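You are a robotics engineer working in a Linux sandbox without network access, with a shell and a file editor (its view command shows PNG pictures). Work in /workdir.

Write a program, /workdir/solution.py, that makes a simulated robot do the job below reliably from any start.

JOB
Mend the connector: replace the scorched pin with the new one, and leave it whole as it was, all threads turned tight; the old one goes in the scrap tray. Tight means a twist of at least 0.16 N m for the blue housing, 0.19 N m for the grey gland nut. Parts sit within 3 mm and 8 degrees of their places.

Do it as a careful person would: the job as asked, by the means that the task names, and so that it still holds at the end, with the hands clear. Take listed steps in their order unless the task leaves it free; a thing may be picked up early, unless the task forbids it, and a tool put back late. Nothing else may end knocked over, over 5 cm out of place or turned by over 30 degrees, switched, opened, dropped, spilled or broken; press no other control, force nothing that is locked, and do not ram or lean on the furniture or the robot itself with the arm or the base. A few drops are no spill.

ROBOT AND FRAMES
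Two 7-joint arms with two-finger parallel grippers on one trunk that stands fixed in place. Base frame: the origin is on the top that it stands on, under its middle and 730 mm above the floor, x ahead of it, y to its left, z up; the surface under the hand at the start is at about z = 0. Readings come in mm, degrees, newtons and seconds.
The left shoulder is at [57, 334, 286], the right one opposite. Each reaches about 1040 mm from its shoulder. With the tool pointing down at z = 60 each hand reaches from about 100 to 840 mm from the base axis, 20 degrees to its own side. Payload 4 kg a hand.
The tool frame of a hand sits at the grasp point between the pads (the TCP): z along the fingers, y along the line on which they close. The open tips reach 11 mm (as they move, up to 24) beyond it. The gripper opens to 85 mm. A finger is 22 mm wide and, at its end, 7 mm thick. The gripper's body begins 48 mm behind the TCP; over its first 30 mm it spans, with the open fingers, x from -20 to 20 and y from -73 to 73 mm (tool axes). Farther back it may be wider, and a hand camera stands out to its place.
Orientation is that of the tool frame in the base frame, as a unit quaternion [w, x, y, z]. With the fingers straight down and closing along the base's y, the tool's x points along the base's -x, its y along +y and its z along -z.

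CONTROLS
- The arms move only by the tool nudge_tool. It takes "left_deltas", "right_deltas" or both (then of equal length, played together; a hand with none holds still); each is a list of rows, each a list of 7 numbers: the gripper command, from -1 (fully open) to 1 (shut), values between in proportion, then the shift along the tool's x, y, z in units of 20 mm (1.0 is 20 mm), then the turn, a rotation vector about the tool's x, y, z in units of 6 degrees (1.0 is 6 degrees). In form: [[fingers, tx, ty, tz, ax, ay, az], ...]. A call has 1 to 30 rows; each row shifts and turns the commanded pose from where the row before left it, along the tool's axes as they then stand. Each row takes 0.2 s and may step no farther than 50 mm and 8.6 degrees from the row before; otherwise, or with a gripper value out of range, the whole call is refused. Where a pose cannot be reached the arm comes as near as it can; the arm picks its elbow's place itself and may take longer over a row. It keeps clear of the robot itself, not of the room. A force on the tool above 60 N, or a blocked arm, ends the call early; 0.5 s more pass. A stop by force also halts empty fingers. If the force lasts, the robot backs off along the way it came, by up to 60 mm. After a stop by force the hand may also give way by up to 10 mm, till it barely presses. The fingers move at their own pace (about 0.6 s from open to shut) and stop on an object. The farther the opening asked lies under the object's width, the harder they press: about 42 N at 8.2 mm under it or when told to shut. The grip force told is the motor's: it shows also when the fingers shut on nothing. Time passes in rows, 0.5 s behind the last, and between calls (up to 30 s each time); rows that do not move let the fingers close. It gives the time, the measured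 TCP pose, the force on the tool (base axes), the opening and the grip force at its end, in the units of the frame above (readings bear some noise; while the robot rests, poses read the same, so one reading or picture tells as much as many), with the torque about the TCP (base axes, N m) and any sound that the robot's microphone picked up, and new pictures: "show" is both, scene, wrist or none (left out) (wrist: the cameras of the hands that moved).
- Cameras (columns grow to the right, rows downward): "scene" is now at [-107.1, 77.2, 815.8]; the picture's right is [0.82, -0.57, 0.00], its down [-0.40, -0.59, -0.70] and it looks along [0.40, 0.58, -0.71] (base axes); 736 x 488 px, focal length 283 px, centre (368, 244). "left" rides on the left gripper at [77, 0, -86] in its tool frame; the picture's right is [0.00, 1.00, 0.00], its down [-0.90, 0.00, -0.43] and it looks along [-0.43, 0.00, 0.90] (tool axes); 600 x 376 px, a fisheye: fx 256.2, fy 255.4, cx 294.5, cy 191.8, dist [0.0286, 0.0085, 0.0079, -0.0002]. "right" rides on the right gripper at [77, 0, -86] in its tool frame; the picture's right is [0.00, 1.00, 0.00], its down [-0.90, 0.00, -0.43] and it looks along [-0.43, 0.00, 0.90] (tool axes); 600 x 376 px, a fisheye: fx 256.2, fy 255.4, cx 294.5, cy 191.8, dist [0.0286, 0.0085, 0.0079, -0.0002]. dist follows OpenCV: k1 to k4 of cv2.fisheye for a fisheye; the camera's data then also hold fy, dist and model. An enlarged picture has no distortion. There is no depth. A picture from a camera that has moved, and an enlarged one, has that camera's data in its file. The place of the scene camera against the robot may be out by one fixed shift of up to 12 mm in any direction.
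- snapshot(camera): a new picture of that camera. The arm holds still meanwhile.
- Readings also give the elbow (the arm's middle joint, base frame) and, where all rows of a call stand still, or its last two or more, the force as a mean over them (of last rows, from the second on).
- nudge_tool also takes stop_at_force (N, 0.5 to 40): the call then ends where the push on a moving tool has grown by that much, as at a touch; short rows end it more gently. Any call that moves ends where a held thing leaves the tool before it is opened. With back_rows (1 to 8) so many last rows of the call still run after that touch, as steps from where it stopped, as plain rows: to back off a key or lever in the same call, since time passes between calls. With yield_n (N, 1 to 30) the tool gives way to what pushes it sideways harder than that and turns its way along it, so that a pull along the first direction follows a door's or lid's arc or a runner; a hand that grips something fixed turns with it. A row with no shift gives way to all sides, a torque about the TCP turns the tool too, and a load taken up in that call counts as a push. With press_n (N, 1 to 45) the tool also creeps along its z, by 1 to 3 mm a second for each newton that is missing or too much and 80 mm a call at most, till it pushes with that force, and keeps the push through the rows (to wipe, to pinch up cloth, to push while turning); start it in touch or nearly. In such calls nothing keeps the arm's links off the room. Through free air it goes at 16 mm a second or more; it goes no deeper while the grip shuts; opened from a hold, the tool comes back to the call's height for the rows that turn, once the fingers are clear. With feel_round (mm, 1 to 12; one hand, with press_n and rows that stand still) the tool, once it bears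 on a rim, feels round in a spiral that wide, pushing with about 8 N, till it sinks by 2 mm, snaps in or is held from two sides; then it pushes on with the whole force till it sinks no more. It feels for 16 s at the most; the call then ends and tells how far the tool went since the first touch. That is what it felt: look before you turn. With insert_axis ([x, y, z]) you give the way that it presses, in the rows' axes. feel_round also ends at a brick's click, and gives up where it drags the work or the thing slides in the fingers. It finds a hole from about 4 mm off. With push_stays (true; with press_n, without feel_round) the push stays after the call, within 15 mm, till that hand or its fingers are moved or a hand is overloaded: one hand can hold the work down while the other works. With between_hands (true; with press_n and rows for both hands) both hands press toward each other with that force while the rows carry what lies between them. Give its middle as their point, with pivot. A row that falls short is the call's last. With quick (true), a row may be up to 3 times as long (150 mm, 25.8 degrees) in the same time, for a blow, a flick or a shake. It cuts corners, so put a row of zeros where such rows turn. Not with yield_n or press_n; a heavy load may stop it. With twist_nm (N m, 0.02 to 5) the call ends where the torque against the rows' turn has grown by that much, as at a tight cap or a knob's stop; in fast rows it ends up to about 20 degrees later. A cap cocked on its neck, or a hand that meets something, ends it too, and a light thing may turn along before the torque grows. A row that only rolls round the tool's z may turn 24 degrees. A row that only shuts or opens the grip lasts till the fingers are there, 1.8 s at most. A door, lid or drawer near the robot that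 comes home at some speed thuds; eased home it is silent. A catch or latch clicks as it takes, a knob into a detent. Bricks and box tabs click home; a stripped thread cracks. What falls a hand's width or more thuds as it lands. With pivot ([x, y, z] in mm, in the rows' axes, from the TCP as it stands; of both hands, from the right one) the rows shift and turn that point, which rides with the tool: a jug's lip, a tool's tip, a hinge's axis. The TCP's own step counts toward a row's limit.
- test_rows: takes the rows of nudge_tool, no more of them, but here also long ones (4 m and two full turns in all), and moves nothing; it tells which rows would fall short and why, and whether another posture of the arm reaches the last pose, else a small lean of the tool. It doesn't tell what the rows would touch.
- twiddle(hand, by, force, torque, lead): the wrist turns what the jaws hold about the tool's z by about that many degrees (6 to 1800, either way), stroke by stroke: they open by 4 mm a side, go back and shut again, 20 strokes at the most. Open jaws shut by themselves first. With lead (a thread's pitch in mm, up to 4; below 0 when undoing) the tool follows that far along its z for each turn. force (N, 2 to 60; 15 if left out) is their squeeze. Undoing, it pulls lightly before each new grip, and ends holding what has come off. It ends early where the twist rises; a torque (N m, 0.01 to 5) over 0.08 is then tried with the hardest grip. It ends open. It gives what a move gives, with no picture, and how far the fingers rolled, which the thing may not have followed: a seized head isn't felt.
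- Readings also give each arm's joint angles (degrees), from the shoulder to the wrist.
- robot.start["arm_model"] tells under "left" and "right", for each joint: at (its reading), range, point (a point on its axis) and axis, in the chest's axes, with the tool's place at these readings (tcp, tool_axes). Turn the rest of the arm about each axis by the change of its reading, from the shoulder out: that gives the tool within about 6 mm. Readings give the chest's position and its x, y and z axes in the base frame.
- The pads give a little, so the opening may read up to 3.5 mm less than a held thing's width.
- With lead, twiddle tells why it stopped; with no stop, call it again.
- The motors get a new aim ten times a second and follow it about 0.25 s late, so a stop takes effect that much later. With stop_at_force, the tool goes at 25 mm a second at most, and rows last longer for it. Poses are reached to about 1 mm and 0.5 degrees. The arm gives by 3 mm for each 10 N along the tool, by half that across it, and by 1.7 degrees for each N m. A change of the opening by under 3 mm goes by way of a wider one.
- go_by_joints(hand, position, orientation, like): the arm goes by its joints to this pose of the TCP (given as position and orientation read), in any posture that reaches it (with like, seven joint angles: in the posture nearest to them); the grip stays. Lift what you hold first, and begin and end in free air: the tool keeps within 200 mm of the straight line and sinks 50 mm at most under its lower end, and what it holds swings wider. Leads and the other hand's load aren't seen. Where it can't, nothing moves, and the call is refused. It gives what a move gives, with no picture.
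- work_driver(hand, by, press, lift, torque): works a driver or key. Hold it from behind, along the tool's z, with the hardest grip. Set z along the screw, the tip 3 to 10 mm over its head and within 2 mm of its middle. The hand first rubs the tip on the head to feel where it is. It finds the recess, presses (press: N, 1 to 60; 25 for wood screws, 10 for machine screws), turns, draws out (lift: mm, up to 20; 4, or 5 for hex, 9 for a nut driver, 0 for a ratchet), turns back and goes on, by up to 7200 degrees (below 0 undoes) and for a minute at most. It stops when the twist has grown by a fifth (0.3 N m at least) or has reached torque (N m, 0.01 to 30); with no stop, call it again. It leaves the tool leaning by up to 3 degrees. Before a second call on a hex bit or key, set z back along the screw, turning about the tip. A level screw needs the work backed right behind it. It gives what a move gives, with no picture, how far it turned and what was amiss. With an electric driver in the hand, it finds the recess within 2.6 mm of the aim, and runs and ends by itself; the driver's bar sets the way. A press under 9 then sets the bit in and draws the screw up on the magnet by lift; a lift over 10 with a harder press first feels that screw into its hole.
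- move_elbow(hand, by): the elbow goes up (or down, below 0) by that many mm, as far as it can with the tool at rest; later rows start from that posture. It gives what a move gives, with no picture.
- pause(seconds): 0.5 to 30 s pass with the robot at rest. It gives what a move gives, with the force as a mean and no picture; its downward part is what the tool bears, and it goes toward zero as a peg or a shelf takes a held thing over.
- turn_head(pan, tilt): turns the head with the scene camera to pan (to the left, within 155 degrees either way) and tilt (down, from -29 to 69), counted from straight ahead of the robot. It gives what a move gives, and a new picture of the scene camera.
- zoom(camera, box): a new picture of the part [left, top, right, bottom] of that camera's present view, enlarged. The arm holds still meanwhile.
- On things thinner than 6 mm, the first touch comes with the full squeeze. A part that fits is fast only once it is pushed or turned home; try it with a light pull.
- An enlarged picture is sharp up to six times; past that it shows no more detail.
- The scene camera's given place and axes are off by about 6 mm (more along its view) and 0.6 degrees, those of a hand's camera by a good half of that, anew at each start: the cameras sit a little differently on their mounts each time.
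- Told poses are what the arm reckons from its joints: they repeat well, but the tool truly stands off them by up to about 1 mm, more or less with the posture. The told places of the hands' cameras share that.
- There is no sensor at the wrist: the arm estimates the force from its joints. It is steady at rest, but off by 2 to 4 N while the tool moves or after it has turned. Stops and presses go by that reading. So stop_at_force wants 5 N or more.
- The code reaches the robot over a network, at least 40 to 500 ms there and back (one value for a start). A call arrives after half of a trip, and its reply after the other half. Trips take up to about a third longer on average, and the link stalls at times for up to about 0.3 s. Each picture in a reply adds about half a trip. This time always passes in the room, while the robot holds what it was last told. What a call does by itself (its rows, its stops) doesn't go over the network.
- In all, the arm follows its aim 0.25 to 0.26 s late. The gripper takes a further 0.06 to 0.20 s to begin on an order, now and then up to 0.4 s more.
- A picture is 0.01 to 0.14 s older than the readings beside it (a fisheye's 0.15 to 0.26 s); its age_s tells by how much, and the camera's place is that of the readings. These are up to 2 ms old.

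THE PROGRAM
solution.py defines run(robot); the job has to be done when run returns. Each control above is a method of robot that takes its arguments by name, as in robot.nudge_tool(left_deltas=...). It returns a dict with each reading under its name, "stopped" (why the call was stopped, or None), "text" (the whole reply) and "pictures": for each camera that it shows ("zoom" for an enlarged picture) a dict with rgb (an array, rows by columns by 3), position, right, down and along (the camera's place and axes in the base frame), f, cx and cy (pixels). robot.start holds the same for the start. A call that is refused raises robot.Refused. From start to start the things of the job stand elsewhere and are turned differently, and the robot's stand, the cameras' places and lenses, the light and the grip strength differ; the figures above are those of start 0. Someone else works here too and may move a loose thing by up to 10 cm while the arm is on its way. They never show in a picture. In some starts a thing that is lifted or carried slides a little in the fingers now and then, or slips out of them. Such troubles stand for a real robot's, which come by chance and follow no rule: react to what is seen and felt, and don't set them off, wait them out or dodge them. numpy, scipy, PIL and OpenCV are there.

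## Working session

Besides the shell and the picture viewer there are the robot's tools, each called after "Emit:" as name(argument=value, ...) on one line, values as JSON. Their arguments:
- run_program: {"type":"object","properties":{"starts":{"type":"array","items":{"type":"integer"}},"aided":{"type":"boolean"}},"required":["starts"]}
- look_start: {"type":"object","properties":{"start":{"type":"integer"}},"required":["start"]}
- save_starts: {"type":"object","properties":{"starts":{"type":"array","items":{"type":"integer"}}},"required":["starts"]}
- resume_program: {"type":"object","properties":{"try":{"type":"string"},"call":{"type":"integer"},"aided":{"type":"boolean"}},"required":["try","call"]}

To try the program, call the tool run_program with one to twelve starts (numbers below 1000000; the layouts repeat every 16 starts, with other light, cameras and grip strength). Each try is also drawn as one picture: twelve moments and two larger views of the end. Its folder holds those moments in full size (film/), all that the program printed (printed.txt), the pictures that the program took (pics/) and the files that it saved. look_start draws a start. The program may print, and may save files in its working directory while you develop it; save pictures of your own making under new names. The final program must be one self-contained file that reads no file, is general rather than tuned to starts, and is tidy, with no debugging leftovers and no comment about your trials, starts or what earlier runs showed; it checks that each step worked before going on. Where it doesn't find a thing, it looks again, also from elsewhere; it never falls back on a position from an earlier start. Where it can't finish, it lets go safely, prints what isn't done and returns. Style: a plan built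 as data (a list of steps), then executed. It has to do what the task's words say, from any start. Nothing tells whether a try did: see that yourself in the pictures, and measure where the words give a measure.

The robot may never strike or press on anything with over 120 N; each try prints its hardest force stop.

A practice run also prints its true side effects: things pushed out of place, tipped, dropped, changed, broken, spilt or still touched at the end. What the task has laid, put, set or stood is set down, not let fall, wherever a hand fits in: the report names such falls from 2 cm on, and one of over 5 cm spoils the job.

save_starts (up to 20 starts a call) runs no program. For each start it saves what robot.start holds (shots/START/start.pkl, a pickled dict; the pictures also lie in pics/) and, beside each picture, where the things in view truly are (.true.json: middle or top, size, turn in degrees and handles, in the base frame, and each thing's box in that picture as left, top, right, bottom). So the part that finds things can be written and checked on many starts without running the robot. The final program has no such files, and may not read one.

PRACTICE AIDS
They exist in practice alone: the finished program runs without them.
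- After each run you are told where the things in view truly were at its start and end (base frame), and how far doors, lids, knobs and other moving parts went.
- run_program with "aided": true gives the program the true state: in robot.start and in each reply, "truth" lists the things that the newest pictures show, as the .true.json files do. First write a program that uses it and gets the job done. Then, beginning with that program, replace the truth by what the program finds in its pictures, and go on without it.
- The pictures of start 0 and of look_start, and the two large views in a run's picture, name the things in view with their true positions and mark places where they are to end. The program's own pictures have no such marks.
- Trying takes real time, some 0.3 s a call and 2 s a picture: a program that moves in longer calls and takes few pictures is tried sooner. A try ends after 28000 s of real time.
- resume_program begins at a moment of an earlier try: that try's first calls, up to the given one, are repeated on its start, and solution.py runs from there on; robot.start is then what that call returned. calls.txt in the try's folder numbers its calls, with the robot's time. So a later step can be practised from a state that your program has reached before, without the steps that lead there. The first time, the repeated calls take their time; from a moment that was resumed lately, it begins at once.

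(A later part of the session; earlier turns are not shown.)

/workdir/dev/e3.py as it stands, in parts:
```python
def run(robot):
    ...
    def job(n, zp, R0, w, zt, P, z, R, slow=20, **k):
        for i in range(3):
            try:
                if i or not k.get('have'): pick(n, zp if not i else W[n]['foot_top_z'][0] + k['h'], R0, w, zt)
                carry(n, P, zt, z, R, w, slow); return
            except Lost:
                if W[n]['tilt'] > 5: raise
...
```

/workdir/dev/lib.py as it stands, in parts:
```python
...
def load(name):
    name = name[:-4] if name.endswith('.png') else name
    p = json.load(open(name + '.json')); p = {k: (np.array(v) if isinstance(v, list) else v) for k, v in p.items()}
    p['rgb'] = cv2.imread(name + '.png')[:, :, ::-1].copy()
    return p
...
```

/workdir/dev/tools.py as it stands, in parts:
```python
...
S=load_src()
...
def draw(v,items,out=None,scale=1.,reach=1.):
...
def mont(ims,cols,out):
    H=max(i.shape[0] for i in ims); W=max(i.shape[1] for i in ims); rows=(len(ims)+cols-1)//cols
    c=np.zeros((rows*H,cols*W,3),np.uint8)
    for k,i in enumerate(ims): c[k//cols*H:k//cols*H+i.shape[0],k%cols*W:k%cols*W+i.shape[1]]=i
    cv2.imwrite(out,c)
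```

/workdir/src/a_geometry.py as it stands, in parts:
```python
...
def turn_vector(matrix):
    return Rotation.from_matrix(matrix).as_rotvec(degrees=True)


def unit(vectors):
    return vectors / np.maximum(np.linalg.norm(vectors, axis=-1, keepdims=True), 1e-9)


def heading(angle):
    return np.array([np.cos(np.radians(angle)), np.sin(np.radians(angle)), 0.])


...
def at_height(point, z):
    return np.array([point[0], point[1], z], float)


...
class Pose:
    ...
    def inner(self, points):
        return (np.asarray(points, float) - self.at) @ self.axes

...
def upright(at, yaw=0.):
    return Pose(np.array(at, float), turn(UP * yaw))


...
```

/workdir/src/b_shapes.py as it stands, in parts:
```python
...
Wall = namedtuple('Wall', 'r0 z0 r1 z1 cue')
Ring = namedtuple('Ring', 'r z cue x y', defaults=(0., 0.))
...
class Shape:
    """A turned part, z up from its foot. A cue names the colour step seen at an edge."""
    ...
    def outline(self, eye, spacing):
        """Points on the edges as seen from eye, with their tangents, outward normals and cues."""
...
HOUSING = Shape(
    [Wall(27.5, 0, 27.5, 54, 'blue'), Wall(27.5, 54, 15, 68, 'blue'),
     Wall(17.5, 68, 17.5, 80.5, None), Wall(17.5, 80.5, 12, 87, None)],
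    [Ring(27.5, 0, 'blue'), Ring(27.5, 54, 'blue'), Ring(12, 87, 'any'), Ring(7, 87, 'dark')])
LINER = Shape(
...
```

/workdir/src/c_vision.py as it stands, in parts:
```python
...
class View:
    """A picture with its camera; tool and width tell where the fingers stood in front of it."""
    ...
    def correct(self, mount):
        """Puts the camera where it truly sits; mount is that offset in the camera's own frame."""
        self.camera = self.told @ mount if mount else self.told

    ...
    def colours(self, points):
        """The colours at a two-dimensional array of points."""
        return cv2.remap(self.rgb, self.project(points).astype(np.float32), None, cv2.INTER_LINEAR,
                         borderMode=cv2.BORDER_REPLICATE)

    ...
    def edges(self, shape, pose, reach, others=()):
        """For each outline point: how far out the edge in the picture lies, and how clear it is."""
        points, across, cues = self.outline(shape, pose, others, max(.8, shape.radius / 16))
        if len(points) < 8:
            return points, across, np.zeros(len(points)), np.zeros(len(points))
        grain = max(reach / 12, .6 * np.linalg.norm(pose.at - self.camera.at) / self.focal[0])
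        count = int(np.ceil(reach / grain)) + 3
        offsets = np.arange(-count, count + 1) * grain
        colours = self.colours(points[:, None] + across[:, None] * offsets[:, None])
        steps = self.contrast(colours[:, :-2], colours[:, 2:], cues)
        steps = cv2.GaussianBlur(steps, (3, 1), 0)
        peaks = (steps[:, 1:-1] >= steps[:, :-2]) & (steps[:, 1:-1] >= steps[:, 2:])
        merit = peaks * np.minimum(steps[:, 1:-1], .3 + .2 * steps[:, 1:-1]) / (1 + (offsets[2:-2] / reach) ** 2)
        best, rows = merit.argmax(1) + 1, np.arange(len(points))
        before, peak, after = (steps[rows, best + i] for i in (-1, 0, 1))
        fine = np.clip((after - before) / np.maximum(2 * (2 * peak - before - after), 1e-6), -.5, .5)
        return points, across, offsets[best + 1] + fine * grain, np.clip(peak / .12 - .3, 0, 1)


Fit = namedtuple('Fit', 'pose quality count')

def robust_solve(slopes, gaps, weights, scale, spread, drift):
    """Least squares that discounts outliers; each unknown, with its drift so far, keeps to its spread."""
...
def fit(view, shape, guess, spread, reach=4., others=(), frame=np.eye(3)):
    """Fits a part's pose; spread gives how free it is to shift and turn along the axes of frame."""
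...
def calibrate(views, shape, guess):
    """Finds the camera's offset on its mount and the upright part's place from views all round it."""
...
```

```bash
cd /workdir && tail -14 runs/017_start3/log.txt | cut -c1-250; ls -la runs/017_start3/; cat > dev/t3.py <<'E'
from tools import *
import pickle
def dataset(s):
    D=pickle.load(open(f'runs/017_start{s}/data.pk','rb'))
    for d in D:
        d['pic']['rgb']=cv2.imdecode(d['png'],1)
        d['v']=S.View(d['pic'],S.Pose(d['p'],d['R']),d['w'])
    return D
if __name__=='__main__':
  for s in (3,4,7,2):
    D=dataset(s)
    if s==4: print([(i,d['tag']) for i,d in enumerate(D) if 'zoom' in d['tag']])
    hv=[d['v'] for d in D if d['tag'].startswith('cal') and 'zoom' in d['tag']]
    C=np.array([*D[0]['truth']['blue housing']['centre'][:2],66.])
    S.HOUSING.rings[2]=S.Ring(13,87,'any'); S.HOUSING.walls[3]=S.Wall(17.5,80.5,13,87,None)
    mount,pose,q=S.calibrate(hv,S.HOUSING,S.upright(C))
    print(s,np.round(mount.at,2),np.round(S.turn_vector(mount.axes),2),np.round(pose.at,2),q)
    for v in hv:
        v.correct(mount)
        f=S.fit(v,S.HOUSING,pose,[3,3,3,0,0,0],2); print('   ',np.round(f.pose.at-pose.at,2),round(f.quality,2),f.count)
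    if s==7: mont([draw(v,[(S.HOUSING,pose)]) for v in hv[1:7]],3,'tmp/m1.png')
E
python3 dev/t3.py
```

```text
[go] t=163.7 p=[519.9, 590.2, 140.0] yaw=-105.0 tilt=[0. 0.] f=[0.3, -1.3, -0.6] mz=-0.05 w=24.5 gf=0.1 j7=-75.4
[go] t=165.9 p=[403.5, 559.9, 140.0] yaw=-105.0 tilt=[0. 0.] f=[0.3, -1.1, 0.8] mz=-0.12 w=21.8 gf=0.1 j7=-77.4
[go] t=167.0 p=[403.8, 559.9, 139.8] yaw=-105.0 tilt=[0. 0.] f=[-0.2, -0.9, 0.7] mz=-0.1 w=21.8 gf=0.2 j7=-77.4
[go] t=168.4 p=[403.3, 559.5, 128.9] yaw=-105.0 tilt=[-0.  -0.2] f=[-1.0, -0.9, 0.6] mz=-0.1 w=21.8 gf=0.0 j7=-78.1
[go] t=170.1 p=[403.2, 560.1, 103.9] yaw=-105.0 tilt=[-0.  -0.2] f=[-0.9, -0.3, -0.1] mz=-0.06 w=21.8 gf=0.1 j7=-79.9
[settle] t=171.1 p=[404.2, 560.4, 104.0] yaw=-105.0 tilt=[0. 0.] f=[-2.7, -1.1, -0.6] mz=-0.14 w=21.8 gf=0.1 j7=-80.6
[grip scorched pin] t=172.5 p=[403.2, 560.6, 104.6] yaw=-105.0 tilt=[-0.2  0. ] f=[-3.9, -0.8, -0.3] mz=-0.15 w=8.8 gf=43.6 j7=-80.5
[go] t=174.8 p=[403.8, 559.9, 135.7] yaw=-105.1 tilt=[0. 0.] f=[-1.0, -0.2, 1.0] mz=0.01 w=0.0 gf=35.0 j7=-77.2 STOP
     >> stopped in row 7 (left hand): the held thing left the tool; the commanded pose is now the measured one
[pause] t=177.4 p=[403.7, 560.0, 135.7] yaw=-105.0 tilt=[0. 0.] f=[-1.0, -0.3, 0.9] mz=0.0 w=0.0 gf=35.2 j7=-77.2
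   T lost scorched pin [404.0, 560.0, 63.0] -132.0 0 rel [ 0.1  0.3 72.7]
[go] t=179.3 p=[404.0, 559.6, 195.6] yaw=-105.1 tilt=[0.1 0.1] f=[-0.5, -0.8, 0.7] mz=-0.06 w=84.7 gf=0.1 j7=-72.6
EVENT lost scorched pin [404.0, 560.0, 63.0] 0
[go] t=181.2 p=[403.9, 560.0, 249.7] yaw=-105.1 tilt=[0.1 0.1] f=[-0.7, -0.6, 0.1] mz=-0.31 w=84.7 gf=0.0 j7=-68.9
total 30656
drwxr-xr-x  4 agent agent     4096 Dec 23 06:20 .
drwxr-xr-x 37 agent agent     4096 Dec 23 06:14 ..
-rw-r--r--  1 agent agent     3208 Jan  1  1970 calls.txt
-rw-r--r--  1 agent agent 29607375 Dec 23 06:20 data.pk
drwxr-xr-x  2 agent agent     4096 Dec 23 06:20 film
-rw-r--r--  1 agent agent  1725028 Jan  1  1970 film.png
-rw-r--r--  1 agent agent    12456 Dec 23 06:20 log.txt
drwxr-xr-x  2 agent agent     4096 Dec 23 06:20 pics
-rw-r--r--  1 agent agent        0 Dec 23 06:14 printed.txt
-rw-r--r--  1 agent agent    12593 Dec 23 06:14 solution.py
3 [-2.67  0.56 -2.88] [-0.09 -0.05  0.04] [398.57 547.93  65.53] 0.917047916964427
    [-0.24 -0.19 -0.3 ] 0.7 261
    [ 0.16 -0.3  -0.47] 0.65 248
    [ 0.07  0.14 -0.01] 0.65 249
    [ 0.02 -0.16  0.07] 0.69 249
    [-0.05  0.    0.32] 0.77 249
    [-0.39  0.08 -2.36] 0.97 172
    [-0.41 -0.2  -1.86] 0.99 172
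    [ 0.19  0.3  -1.63] 0.99 172
    [0.22 0.06 0.21] 0.61 248
[(2, 'cal -135 260 0 zoom'), (4, 'cal -45 190 0 zoom'), (6, 'cal -135 190 0 zoom'), (8, 'cal -225 190 0 zoom'), (10, 'cal -315 190 0 zoom'), (12, 'cal -225 180 25 zoom'), (14, 'cal -135 180 25 zoom'), (16, 'cal -45 180 25 zoom'), (18, 'cal -105 180 0 zoom'), (20, 'tray zoom'), (22, 'pre blue housing zoom'), (24, 'pre2 blue housing zoom'), (26, 'gripped blue housing zoom'), (28, 'undone zoom'), (30, 'lifted zoom'), (32, 'carried zoom'), (34, 'above zoom'), (36, 'released zoom'), (38, 'pre white liner zoom'), (40, 'pre2 white liner zoom'), (42, 'gripped white liner zoom'), (44, 'lifted zoom'), (46, 'carried zoom'), (48, 'above zoom'), (50, 'released zoom'), (52, 'pre red pin keeper zoom'), (54, 'pre2 red pin keeper zoom'), (56, 'gripped red pin keeper zoom'), (58, 'lifted zoom'), (60, 'carried zoom'), (62, 'above zoom'), (64, 'released zoom'), (66, 'pre scorched pin zoom'), (68, 'pre2 scorched pin zoom'), (70, 'gripped scorched pin zoom'), (72, 'lifted zoom'), (74, 'carried zoom'), (76, 'tray zoom'), (78, 'released zoom'), (80, 'pre new pin zoom'), (82, 'pre2 new pin zoom'), (84, 'gripped new pin zoom'), (86, 'lifted zoom'), (88, 'carried zoom'), (90, 'above zoom'), (92, 'released zoom'), (94, 'pre red pin keeper zoom'), (96, 'pre2 red pin keeper zoom'), (98, 'gripped red pin keeper zoom'), (100, 'lifted zoom'), (102, 'above zoom'), (104, 'released zoom'), (106, 'pre white liner zoom'), (108, 'pre2 white liner zoom'), (110, 'gripped white liner zoom'), (112, 'lifted zoom'), (114, 'carried zoom'), (116, 'above zoom'), (118, 'released zoom'), (120, 'pre blue housing zoom'), (122, 'pre2 blue housing zoom'), (124, 'gripped blue housing zoom'), (126, 'lifted zoom'), (128, 'above zoom'), (130, 'released zoom'), (132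, 'end zoom')]
4 [-1.87 -2.61  2.48] [-0.06 -0.1  -0.  ] [400.86 548.12  65.7 ] 0.9432941342328022
    [0.17 0.03 0.05] 0.82 259
    [-0.1   0.12  0.35] 0.64 249
    [0.43 0.39 0.86] 0.72 249
    [ 0.4  -0.38  1.05] 0.73 249
    [-0.2  -0.04  0.49] 0.8 249
    [-0.2   0.03 -0.75] 0.98 172
    [-0.4  -0.31 -0.8 ] 0.95 172
    [ 0.38 -0.26 -1.19] 0.99 172
    [-0.15  0.09 -0.16] 0.68 248
7 [ 0.35  0.47 -3.48] [-0.13  0.04  0.02] [399.43 548.3   65.15] 0.8662383293395666
    [-0.39 -0.26 -0.63] 0.62 262
    [ 0.53 -0.49 -1.23] 0.66 249
    [ 0.02  0.   -0.07] 0.61 249
    [ 0.15  0.17 -0.15] 0.6 250
    [-0.17  0.27 -0.18] 0.58 249
    [-0.24  0.14 -2.12] 0.98 172
    [-0.38 -0.06 -2.23] 0.94 172
    [-0.15 -0.18 -2.16] 0.9 172
    [-0.09 -0.15 -0.15] 0.56 248
2 [-0.82  0.53 -3.76] [-0.06 -0.01  0.  ] [399.33 618.14  65.15] 0.8538587526581961
    [-0.29 -0.23 -0.95] 0.61 261
    [ 0.76 -0.77 -1.5 ] 0.58 250
    [ 0.17 -0.04 -0.07] 0.6 249
    [-0.06  0.11 -0.26] 0.61 249
    [-0.19  0.25  0.04] 0.57 249
    [-0.09  0.03 -2.37] 0.96 172
    [ 0.03 -0.31 -2.38] 0.9 172
    [ 0.32 -0.21 -2.24] 0.91 172
    [-0.13 -0.07 -0.24] 0.58 250
```

View /workdir/tmp/m1.png

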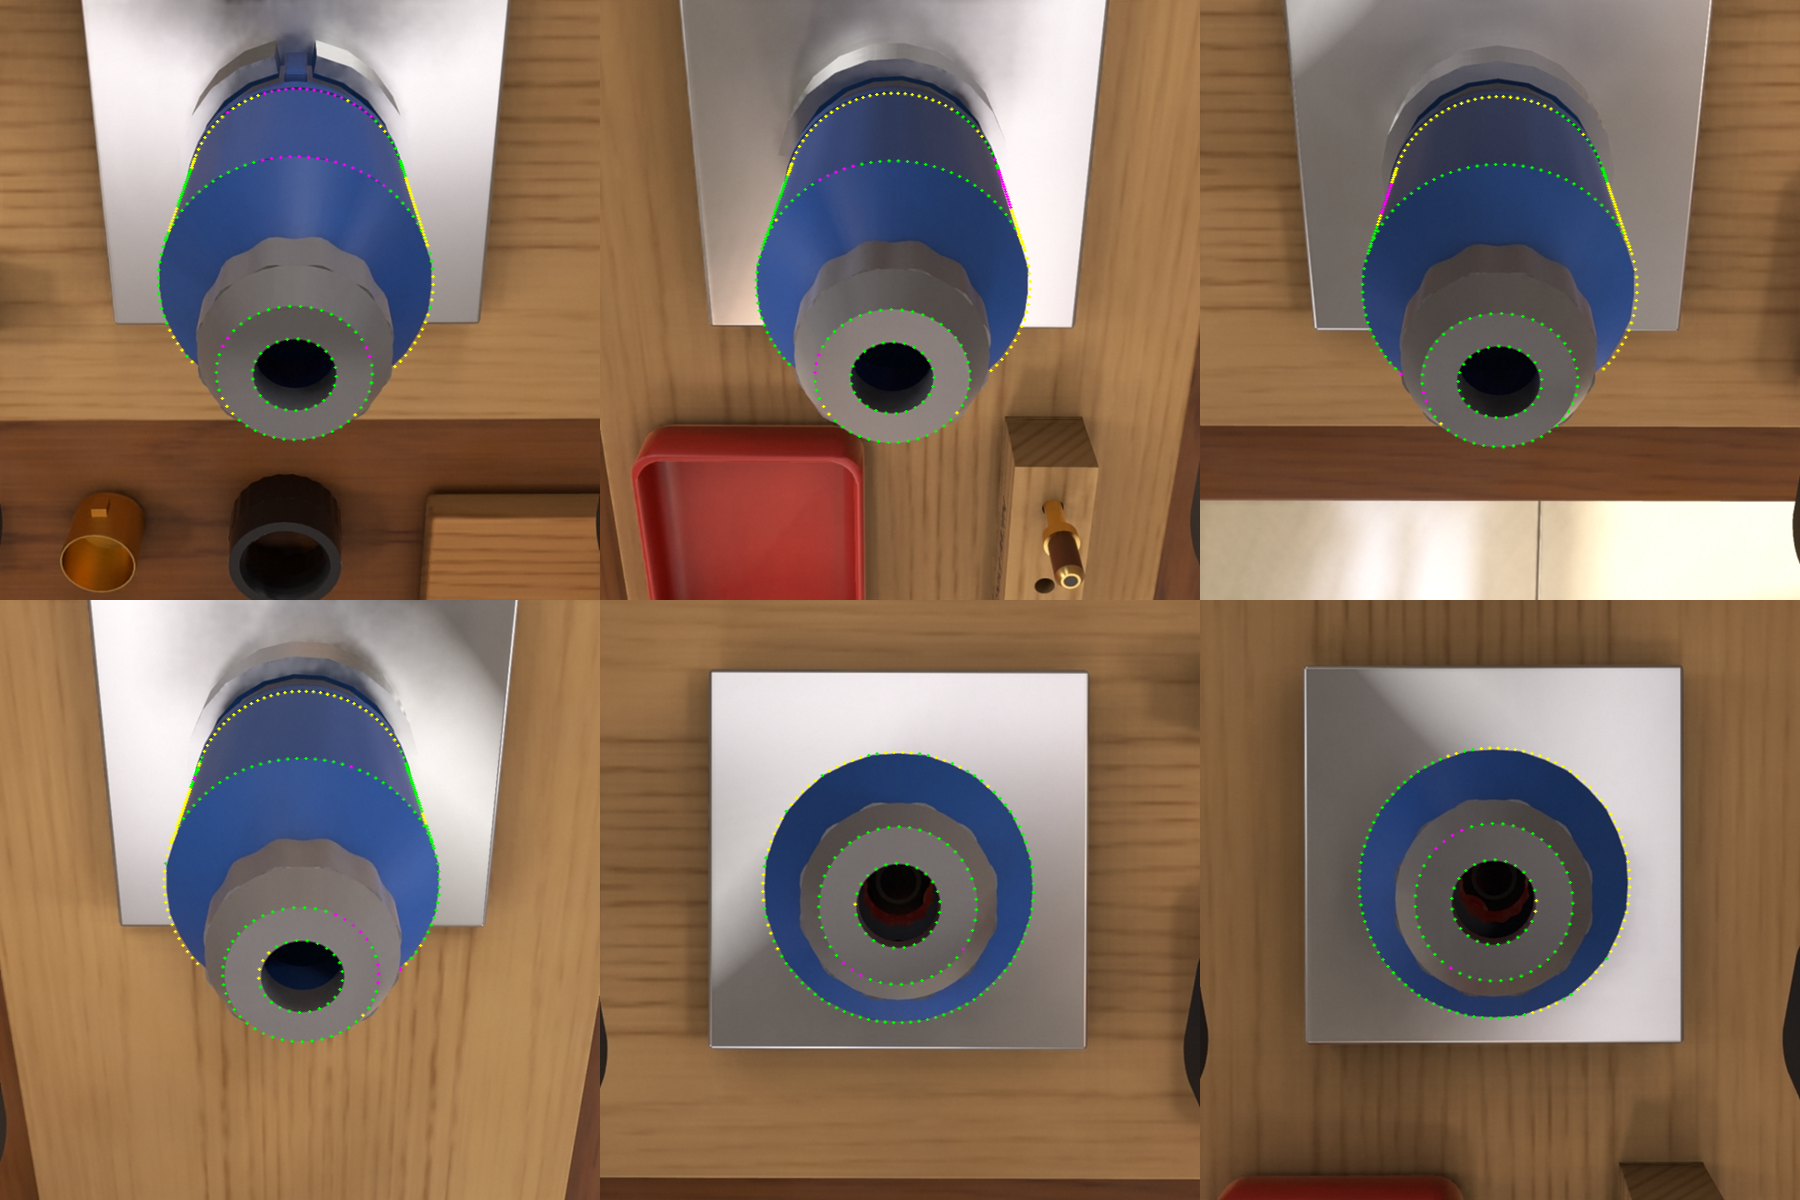

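```bash
cd /workdir && python3 - <<'E'
s=open('src/c_vision.py').read()
old=s[s.index("        before, peak, after = (steps"):s.index("Fit = namedtuple")]
new='''        window = colours[rows[:, None], np.clip(best[:, None] + np.arange(-2, 5), 0, 2 * count)]
        ramp = np.maximum((np.diff(window, axis=1) * (window[:, -1:] - window[:, :1])).sum(-1), 0) ** 2 + 1e-6
        fine = ramp @ (np.arange(6) - 2.5) / ramp.sum(1)
        return points, across, offsets[best + 1] + fine * grain, np.clip(steps[rows, best] / .12 - .3, 0, 1)


'''
s=s.replace(old,new); open('src/c_vision.py','w').write(s)
s=open('src/b_shapes.py').read()
s=s.replace("Wall(27.5, 0, 27.5, 54, 'blue'), Wall(27.5, 54,","Wall(27.3, 0, 27.3, 54, 'blue'), Wall(27.3, 54,").replace("Ring(27.5, 0, 'blue'), Ring(27.5, 54, 'blue'), Ring(12, 87","Ring(27.3, 0, 'blue'), Ring(27.3, 54, 'blue'), Ring(13, 87").replace("80.5, 12, 87","80.5, 13, 87")
open('src/b_shapes.py','w').write(s)
E
cat > dev/t4.py <<'E'
from t3 import *
def calib(s):
    D=dataset(s)
    hv=[d['v'] for d in D if d['tag'].startswith('cal') and 'zoom' in d['tag']]
    C=np.array([*D[0]['truth']['blue housing']['centre'][:2],66.])
    mount,pose,q=S.calibrate(hv,S.HOUSING,S.upright(C))
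    for d in D: d['v'].correct(mount)
    return D,pose,mount
def tp(d,n):
    t=d['truth'][n]; return np.array([*t['centre'][:2],t['foot_top_z'][0]],float)
def refine(shape,cases):
    feats=[('ring',r) for r in shape.rings]+[('wall',w) for w in shape.walls if w.cue]
    rows=[];g=[];W=[]
    nv=len(cases)
    for k,(v,pose,others) in enumerate(cases):
        for j,(kind,f) in enumerate(feats):
            sh=S.Shape([],[f]) if kind=='ring' else S.Shape([f],[])
            P,T,N,cu=sh.outline(pose.inner(v.camera.at),1) if (kind=='ring' or True) and not (kind=='wall' and abs((f.r0+(f.r1-f.r0)/(f.z1-f.z0)*(pose.inner(v.camera.at)[2]-f.z0))/np.hypot(*pose.inner(v.camera.at)[:2]))>.95) else (None,)*4
            if P is None: continue
            class X(S.Shape):
                radius=shape.radius
                def contains(s,p,m=0): return shape.contains(p,m)
            sh=X(sh.walls,sh.rings)
            P,A,gap,w=v.edges(sh,pose,.9,others)
            if len(P)<8: continue
            L=pose.inner(P); c=np.array([getattr(f,'x',0),getattr(f,'y',0),0]); out=S.unit((L-c)*[1,1,0])@pose.axes.T
            J=np.zeros((len(P),3*nv+2*len(feats))); J[:,3*k:3*k+3]=A
            J[:,3*nv+2*j]=(A*out).sum(1); J[:,3*nv+2*j+1]=A@pose.axis*(kind=='ring')
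            rows.append(J); g.append(gap); W.append(w)
    J=np.vstack(rows); g=np.concatenate(g); W=np.concatenate(W)
    st=S.robust_solve(J,g,W,.2,np.r_[np.ones(3*nv)*.3,np.ones(2*len(feats))],np.zeros(J.shape[1]))
    res=g-J@st
    for j,(kind,f) in enumerate(feats):
        m=J[:,3*nv+2*j]!=0
        print('  ',f,'dr %.2f dz %.2f'%tuple(st[3*nv+2*j:3*nv+2*j+2]),'good %.2f'%np.mean((np.abs(res[m])<.3)*W[m]) if m.any() else '')
if __name__=='__main__':
    cases={k:[] for k in ('HOUSING','LINER','KEEPER','PIN','SHROUD')}; ims=[]
    for s in (4,7,2):
        D,pose,mount=calib(s); print(s,np.round(pose.at,2),np.round(mount.at,2))
        for i,d in enumerate(D):
            if 'zoom' not in d['tag']: continue
            v=d['v']; tag=d['tag']
            def add(k,P,others=(),yaw=75,show=False):
                f=S.fit(v,getattr(S,k),S.upright(P,yaw),[1,1,.3,0,0,2 if k=='KEEPER' else 0],2,others)
                cases[k].append((v,f.pose,others))
                if show: print(k,tag,np.round(f.pose.at-P,2),round(f.quality,2)); ims.append(draw(v,[(getattr(S,k),f.pose,others)]))
            if tag.startswith('cal'): add('HOUSING',pose.at)
            if tag.startswith('pre'):
                sh=s==7 and tag.startswith('pre2')
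                if 'housing' in tag and i>100: add('HOUSING',tp(d,'blue housing'),show=sh)
                if 'liner' in tag: add('LINER',tp(d,'white liner') if i>100 else S.at_height(pose.at,83),show=sh and i>100)
                if 'keeper' in tag and i>90: add('KEEPER',tp(d,'red pin keeper'),show=sh)
                if 'new pin' in tag: add('PIN',tp(d,'new pin'),[(S.Shape([S.Wall(30,0,30,30,None)],[]),S.upright(S.at_height(tp(d,'new pin'),10)))],show=sh)
                if 'scorched' in tag:
                    pins=[(S.PIN,S.upright(S.at_height(pose.at+13*S.heading(a),32))) for a in (75,195,-45)]
                    add('SHROUD',S.at_height(pose.at,24),pins,show=sh)
                    for p in pins: add('PIN',p[1].at,[(S.SHROUD,S.upright(S.at_height(pose.at,24)))])
                    print('pins',[np.round(np.hypot(*(c[1].at-cases['SHROUD'][-1][1].at)[:2]),2) for c in cases['PIN'][-3:]])
            if i==90 and s==7:
                add('PIN',tp(d,'new pin'),show=True)
    for k in cases: print(k); refine(getattr(S,k),cases[k])
    mont(ims,3,'tmp/m1.png')
E
python3 dev/t4.py
```

```text
4 [400.89 548.14  65.87] [-1.86 -2.32  3.21]
pins [np.float64(12.99), np.float64(13.08), np.float64(13.05)]
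pins [np.float64(12.98), np.float64(13.09), np.float64(13.06)]
7 [399.33 548.33  65.16] [ 0.24  0.53 -3.05]
pins [np.float64(13.09), np.float64(12.85), np.float64(12.93)]
SHROUD pre2 scorched pin zoom [ 0.09  0.01 -0.08] 0.54
pins [np.float64(13.07), np.float64(12.85), np.float64(12.94)]
PIN pre2 new pin zoom [-0.44  0.67 -0.01] 0.88
PIN above zoom [-0.28  0.06 -0.01] 0.86
KEEPER pre2 red pin keeper zoom [ 0.08  0.36 -0.13] 0.92
LINER pre2 white liner zoom [-0.87 -0.   -0.29] 0.86
HOUSING pre2 blue housing zoom [ 0.54  0.23 -0.39] 0.73
2 [399.37 618.14  65.33] [-0.9   0.73 -3.05]
pins [np.float64(12.73), np.float64(12.93), np.float64(13.3)]
pins [np.float64(12.74), np.float64(12.92), np.float64(13.31)]
HOUSING
   Ring(r=27.3, z=0, cue='blue', x=0.0, y=0.0) dr 0.60 dz 0.35 good 0.45
   Ring(r=27.3, z=54, cue='blue', x=0.0, y=0.0) dr -0.04 dz -0.31 good 0.93
   Ring(r=13, z=87, cue='any', x=0.0, y=0.0) dr 0.01 dz 0.03 good 0.87
   Ring(r=7, z=87, cue='dark', x=0.0, y=0.0) dr -0.10 dz 0.05 good 1.00
   Wall(r0=27.3, z0=0, r1=27.3, z1=54, cue='blue') dr -0.10 dz 0.00 good 0.52
   Wall(r0=27.3, z0=54, r1=15, z1=68, cue='blue') dr 0.00 dz 0.00 
LINER
   Ring(r=21, z=0, cue='any', x=0.0, y=0.0) dr -0.13 dz -0.33 good 0.97
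   Ring(r=21, z=30, cue='dark', x=0.0, y=0.0) dr -0.15 dz -0.30 good 1.00
   Ring(r=21, z=33, cue='dark', x=0.0, y=0.0) dr -0.08 dz -0.44 good 0.62
   Wall(r0=21, z0=0, r1=21, z1=30, cue='any') dr -0.13 dz 0.00 good 0.88
   Wall(r0=21, z0=30, r1=21, z1=33, cue='dark') dr 0.00 dz 0.00 
KEEPER
   Ring(r=20.5, z=0, cue='red', x=0.0, y=0.0) dr -0.15 dz -0.16 good 0.59
   Ring(r=20.5, z=5, cue='red', x=0.0, y=0.0) dr 0.00 dz -0.04 good 0.99
   Ring(r=4, z=27, cue='any', x=0.0, y=0.0) dr 0.00 dz -0.04 good 0.86
   Ring(r=5, z=5, cue='any', x=np.float64(13.0), y=np.float64(0.0)) dr 0.08 dz 0.06 good 0.99
   Ring(r=5, z=5, cue='any', x=np.float64(-6.499999999999997), y=np.float64(11.258330249197703)) dr 0.07 dz 0.06 good 1.00
   Ring(r=5, z=5, cue='any', x=np.float64(-6.500000000000005), y=np.float64(-11.258330249197698)) dr 0.06 dz 0.04 good 1.00
   Wall(r0=20.5, z0=0, r1=20.5, z1=5, cue='red') dr 0.00 dz 0.00 
PIN
   Ring(r=3, z=2, cue='any', x=0.0, y=0.0) dr 0.06 dz 0.07 good 0.98
   Ring(r=5.8, z=42, cue='any', x=0.0, y=0.0) dr -0.03 dz -0.10 good 0.90
   Ring(r=5.8, z=46, cue='any', x=0.0, y=0.0) dr 0.02 dz 0.02 good 0.93
   Ring(r=4.5, z=59, cue='any', x=0.0, y=0.0) dr 0.05 dz 0.94 good 0.80
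   Ring(r=2.2, z=62, cue='dark', x=0.0, y=0.0) dr 0.01 dz -0.03 good 0.65
   Wall(r0=3, z0=2, r1=3, z1=42, cue='any') dr -0.02 dz 0.00 good 0.84
   Wall(r0=5.8, z0=42, r1=5.8, z1=46, cue='any') dr -0.07 dz 0.00 good 0.95
   Wall(r0=4.5, z0=46, r1=4.5, z1=59, cue='any') dr 0.08 dz 0.00 good 0.93
SHROUD
   Ring(r=28, z=35, cue='blue', x=0.0, y=0.0) dr -0.13 dz 0.42 good 0.44
   Ring(r=28, z=42, cue='blue', x=0.0, y=0.0) dr -0.05 dz -0.20 good 0.48
   Ring(r=23, z=42, cue='not blue', x=0.0, y=0.0) dr 0.02 dz 0.02 good 1.00
   Ring(r=23, z=50, cue='not blue', x=0.0, y=0.0) dr 0.10 dz -0.23 good 0.18
   Wall(r0=28, z0=35, r1=28, z1=42, cue='blue') dr -0.11 dz 0.00 good 1.00
```

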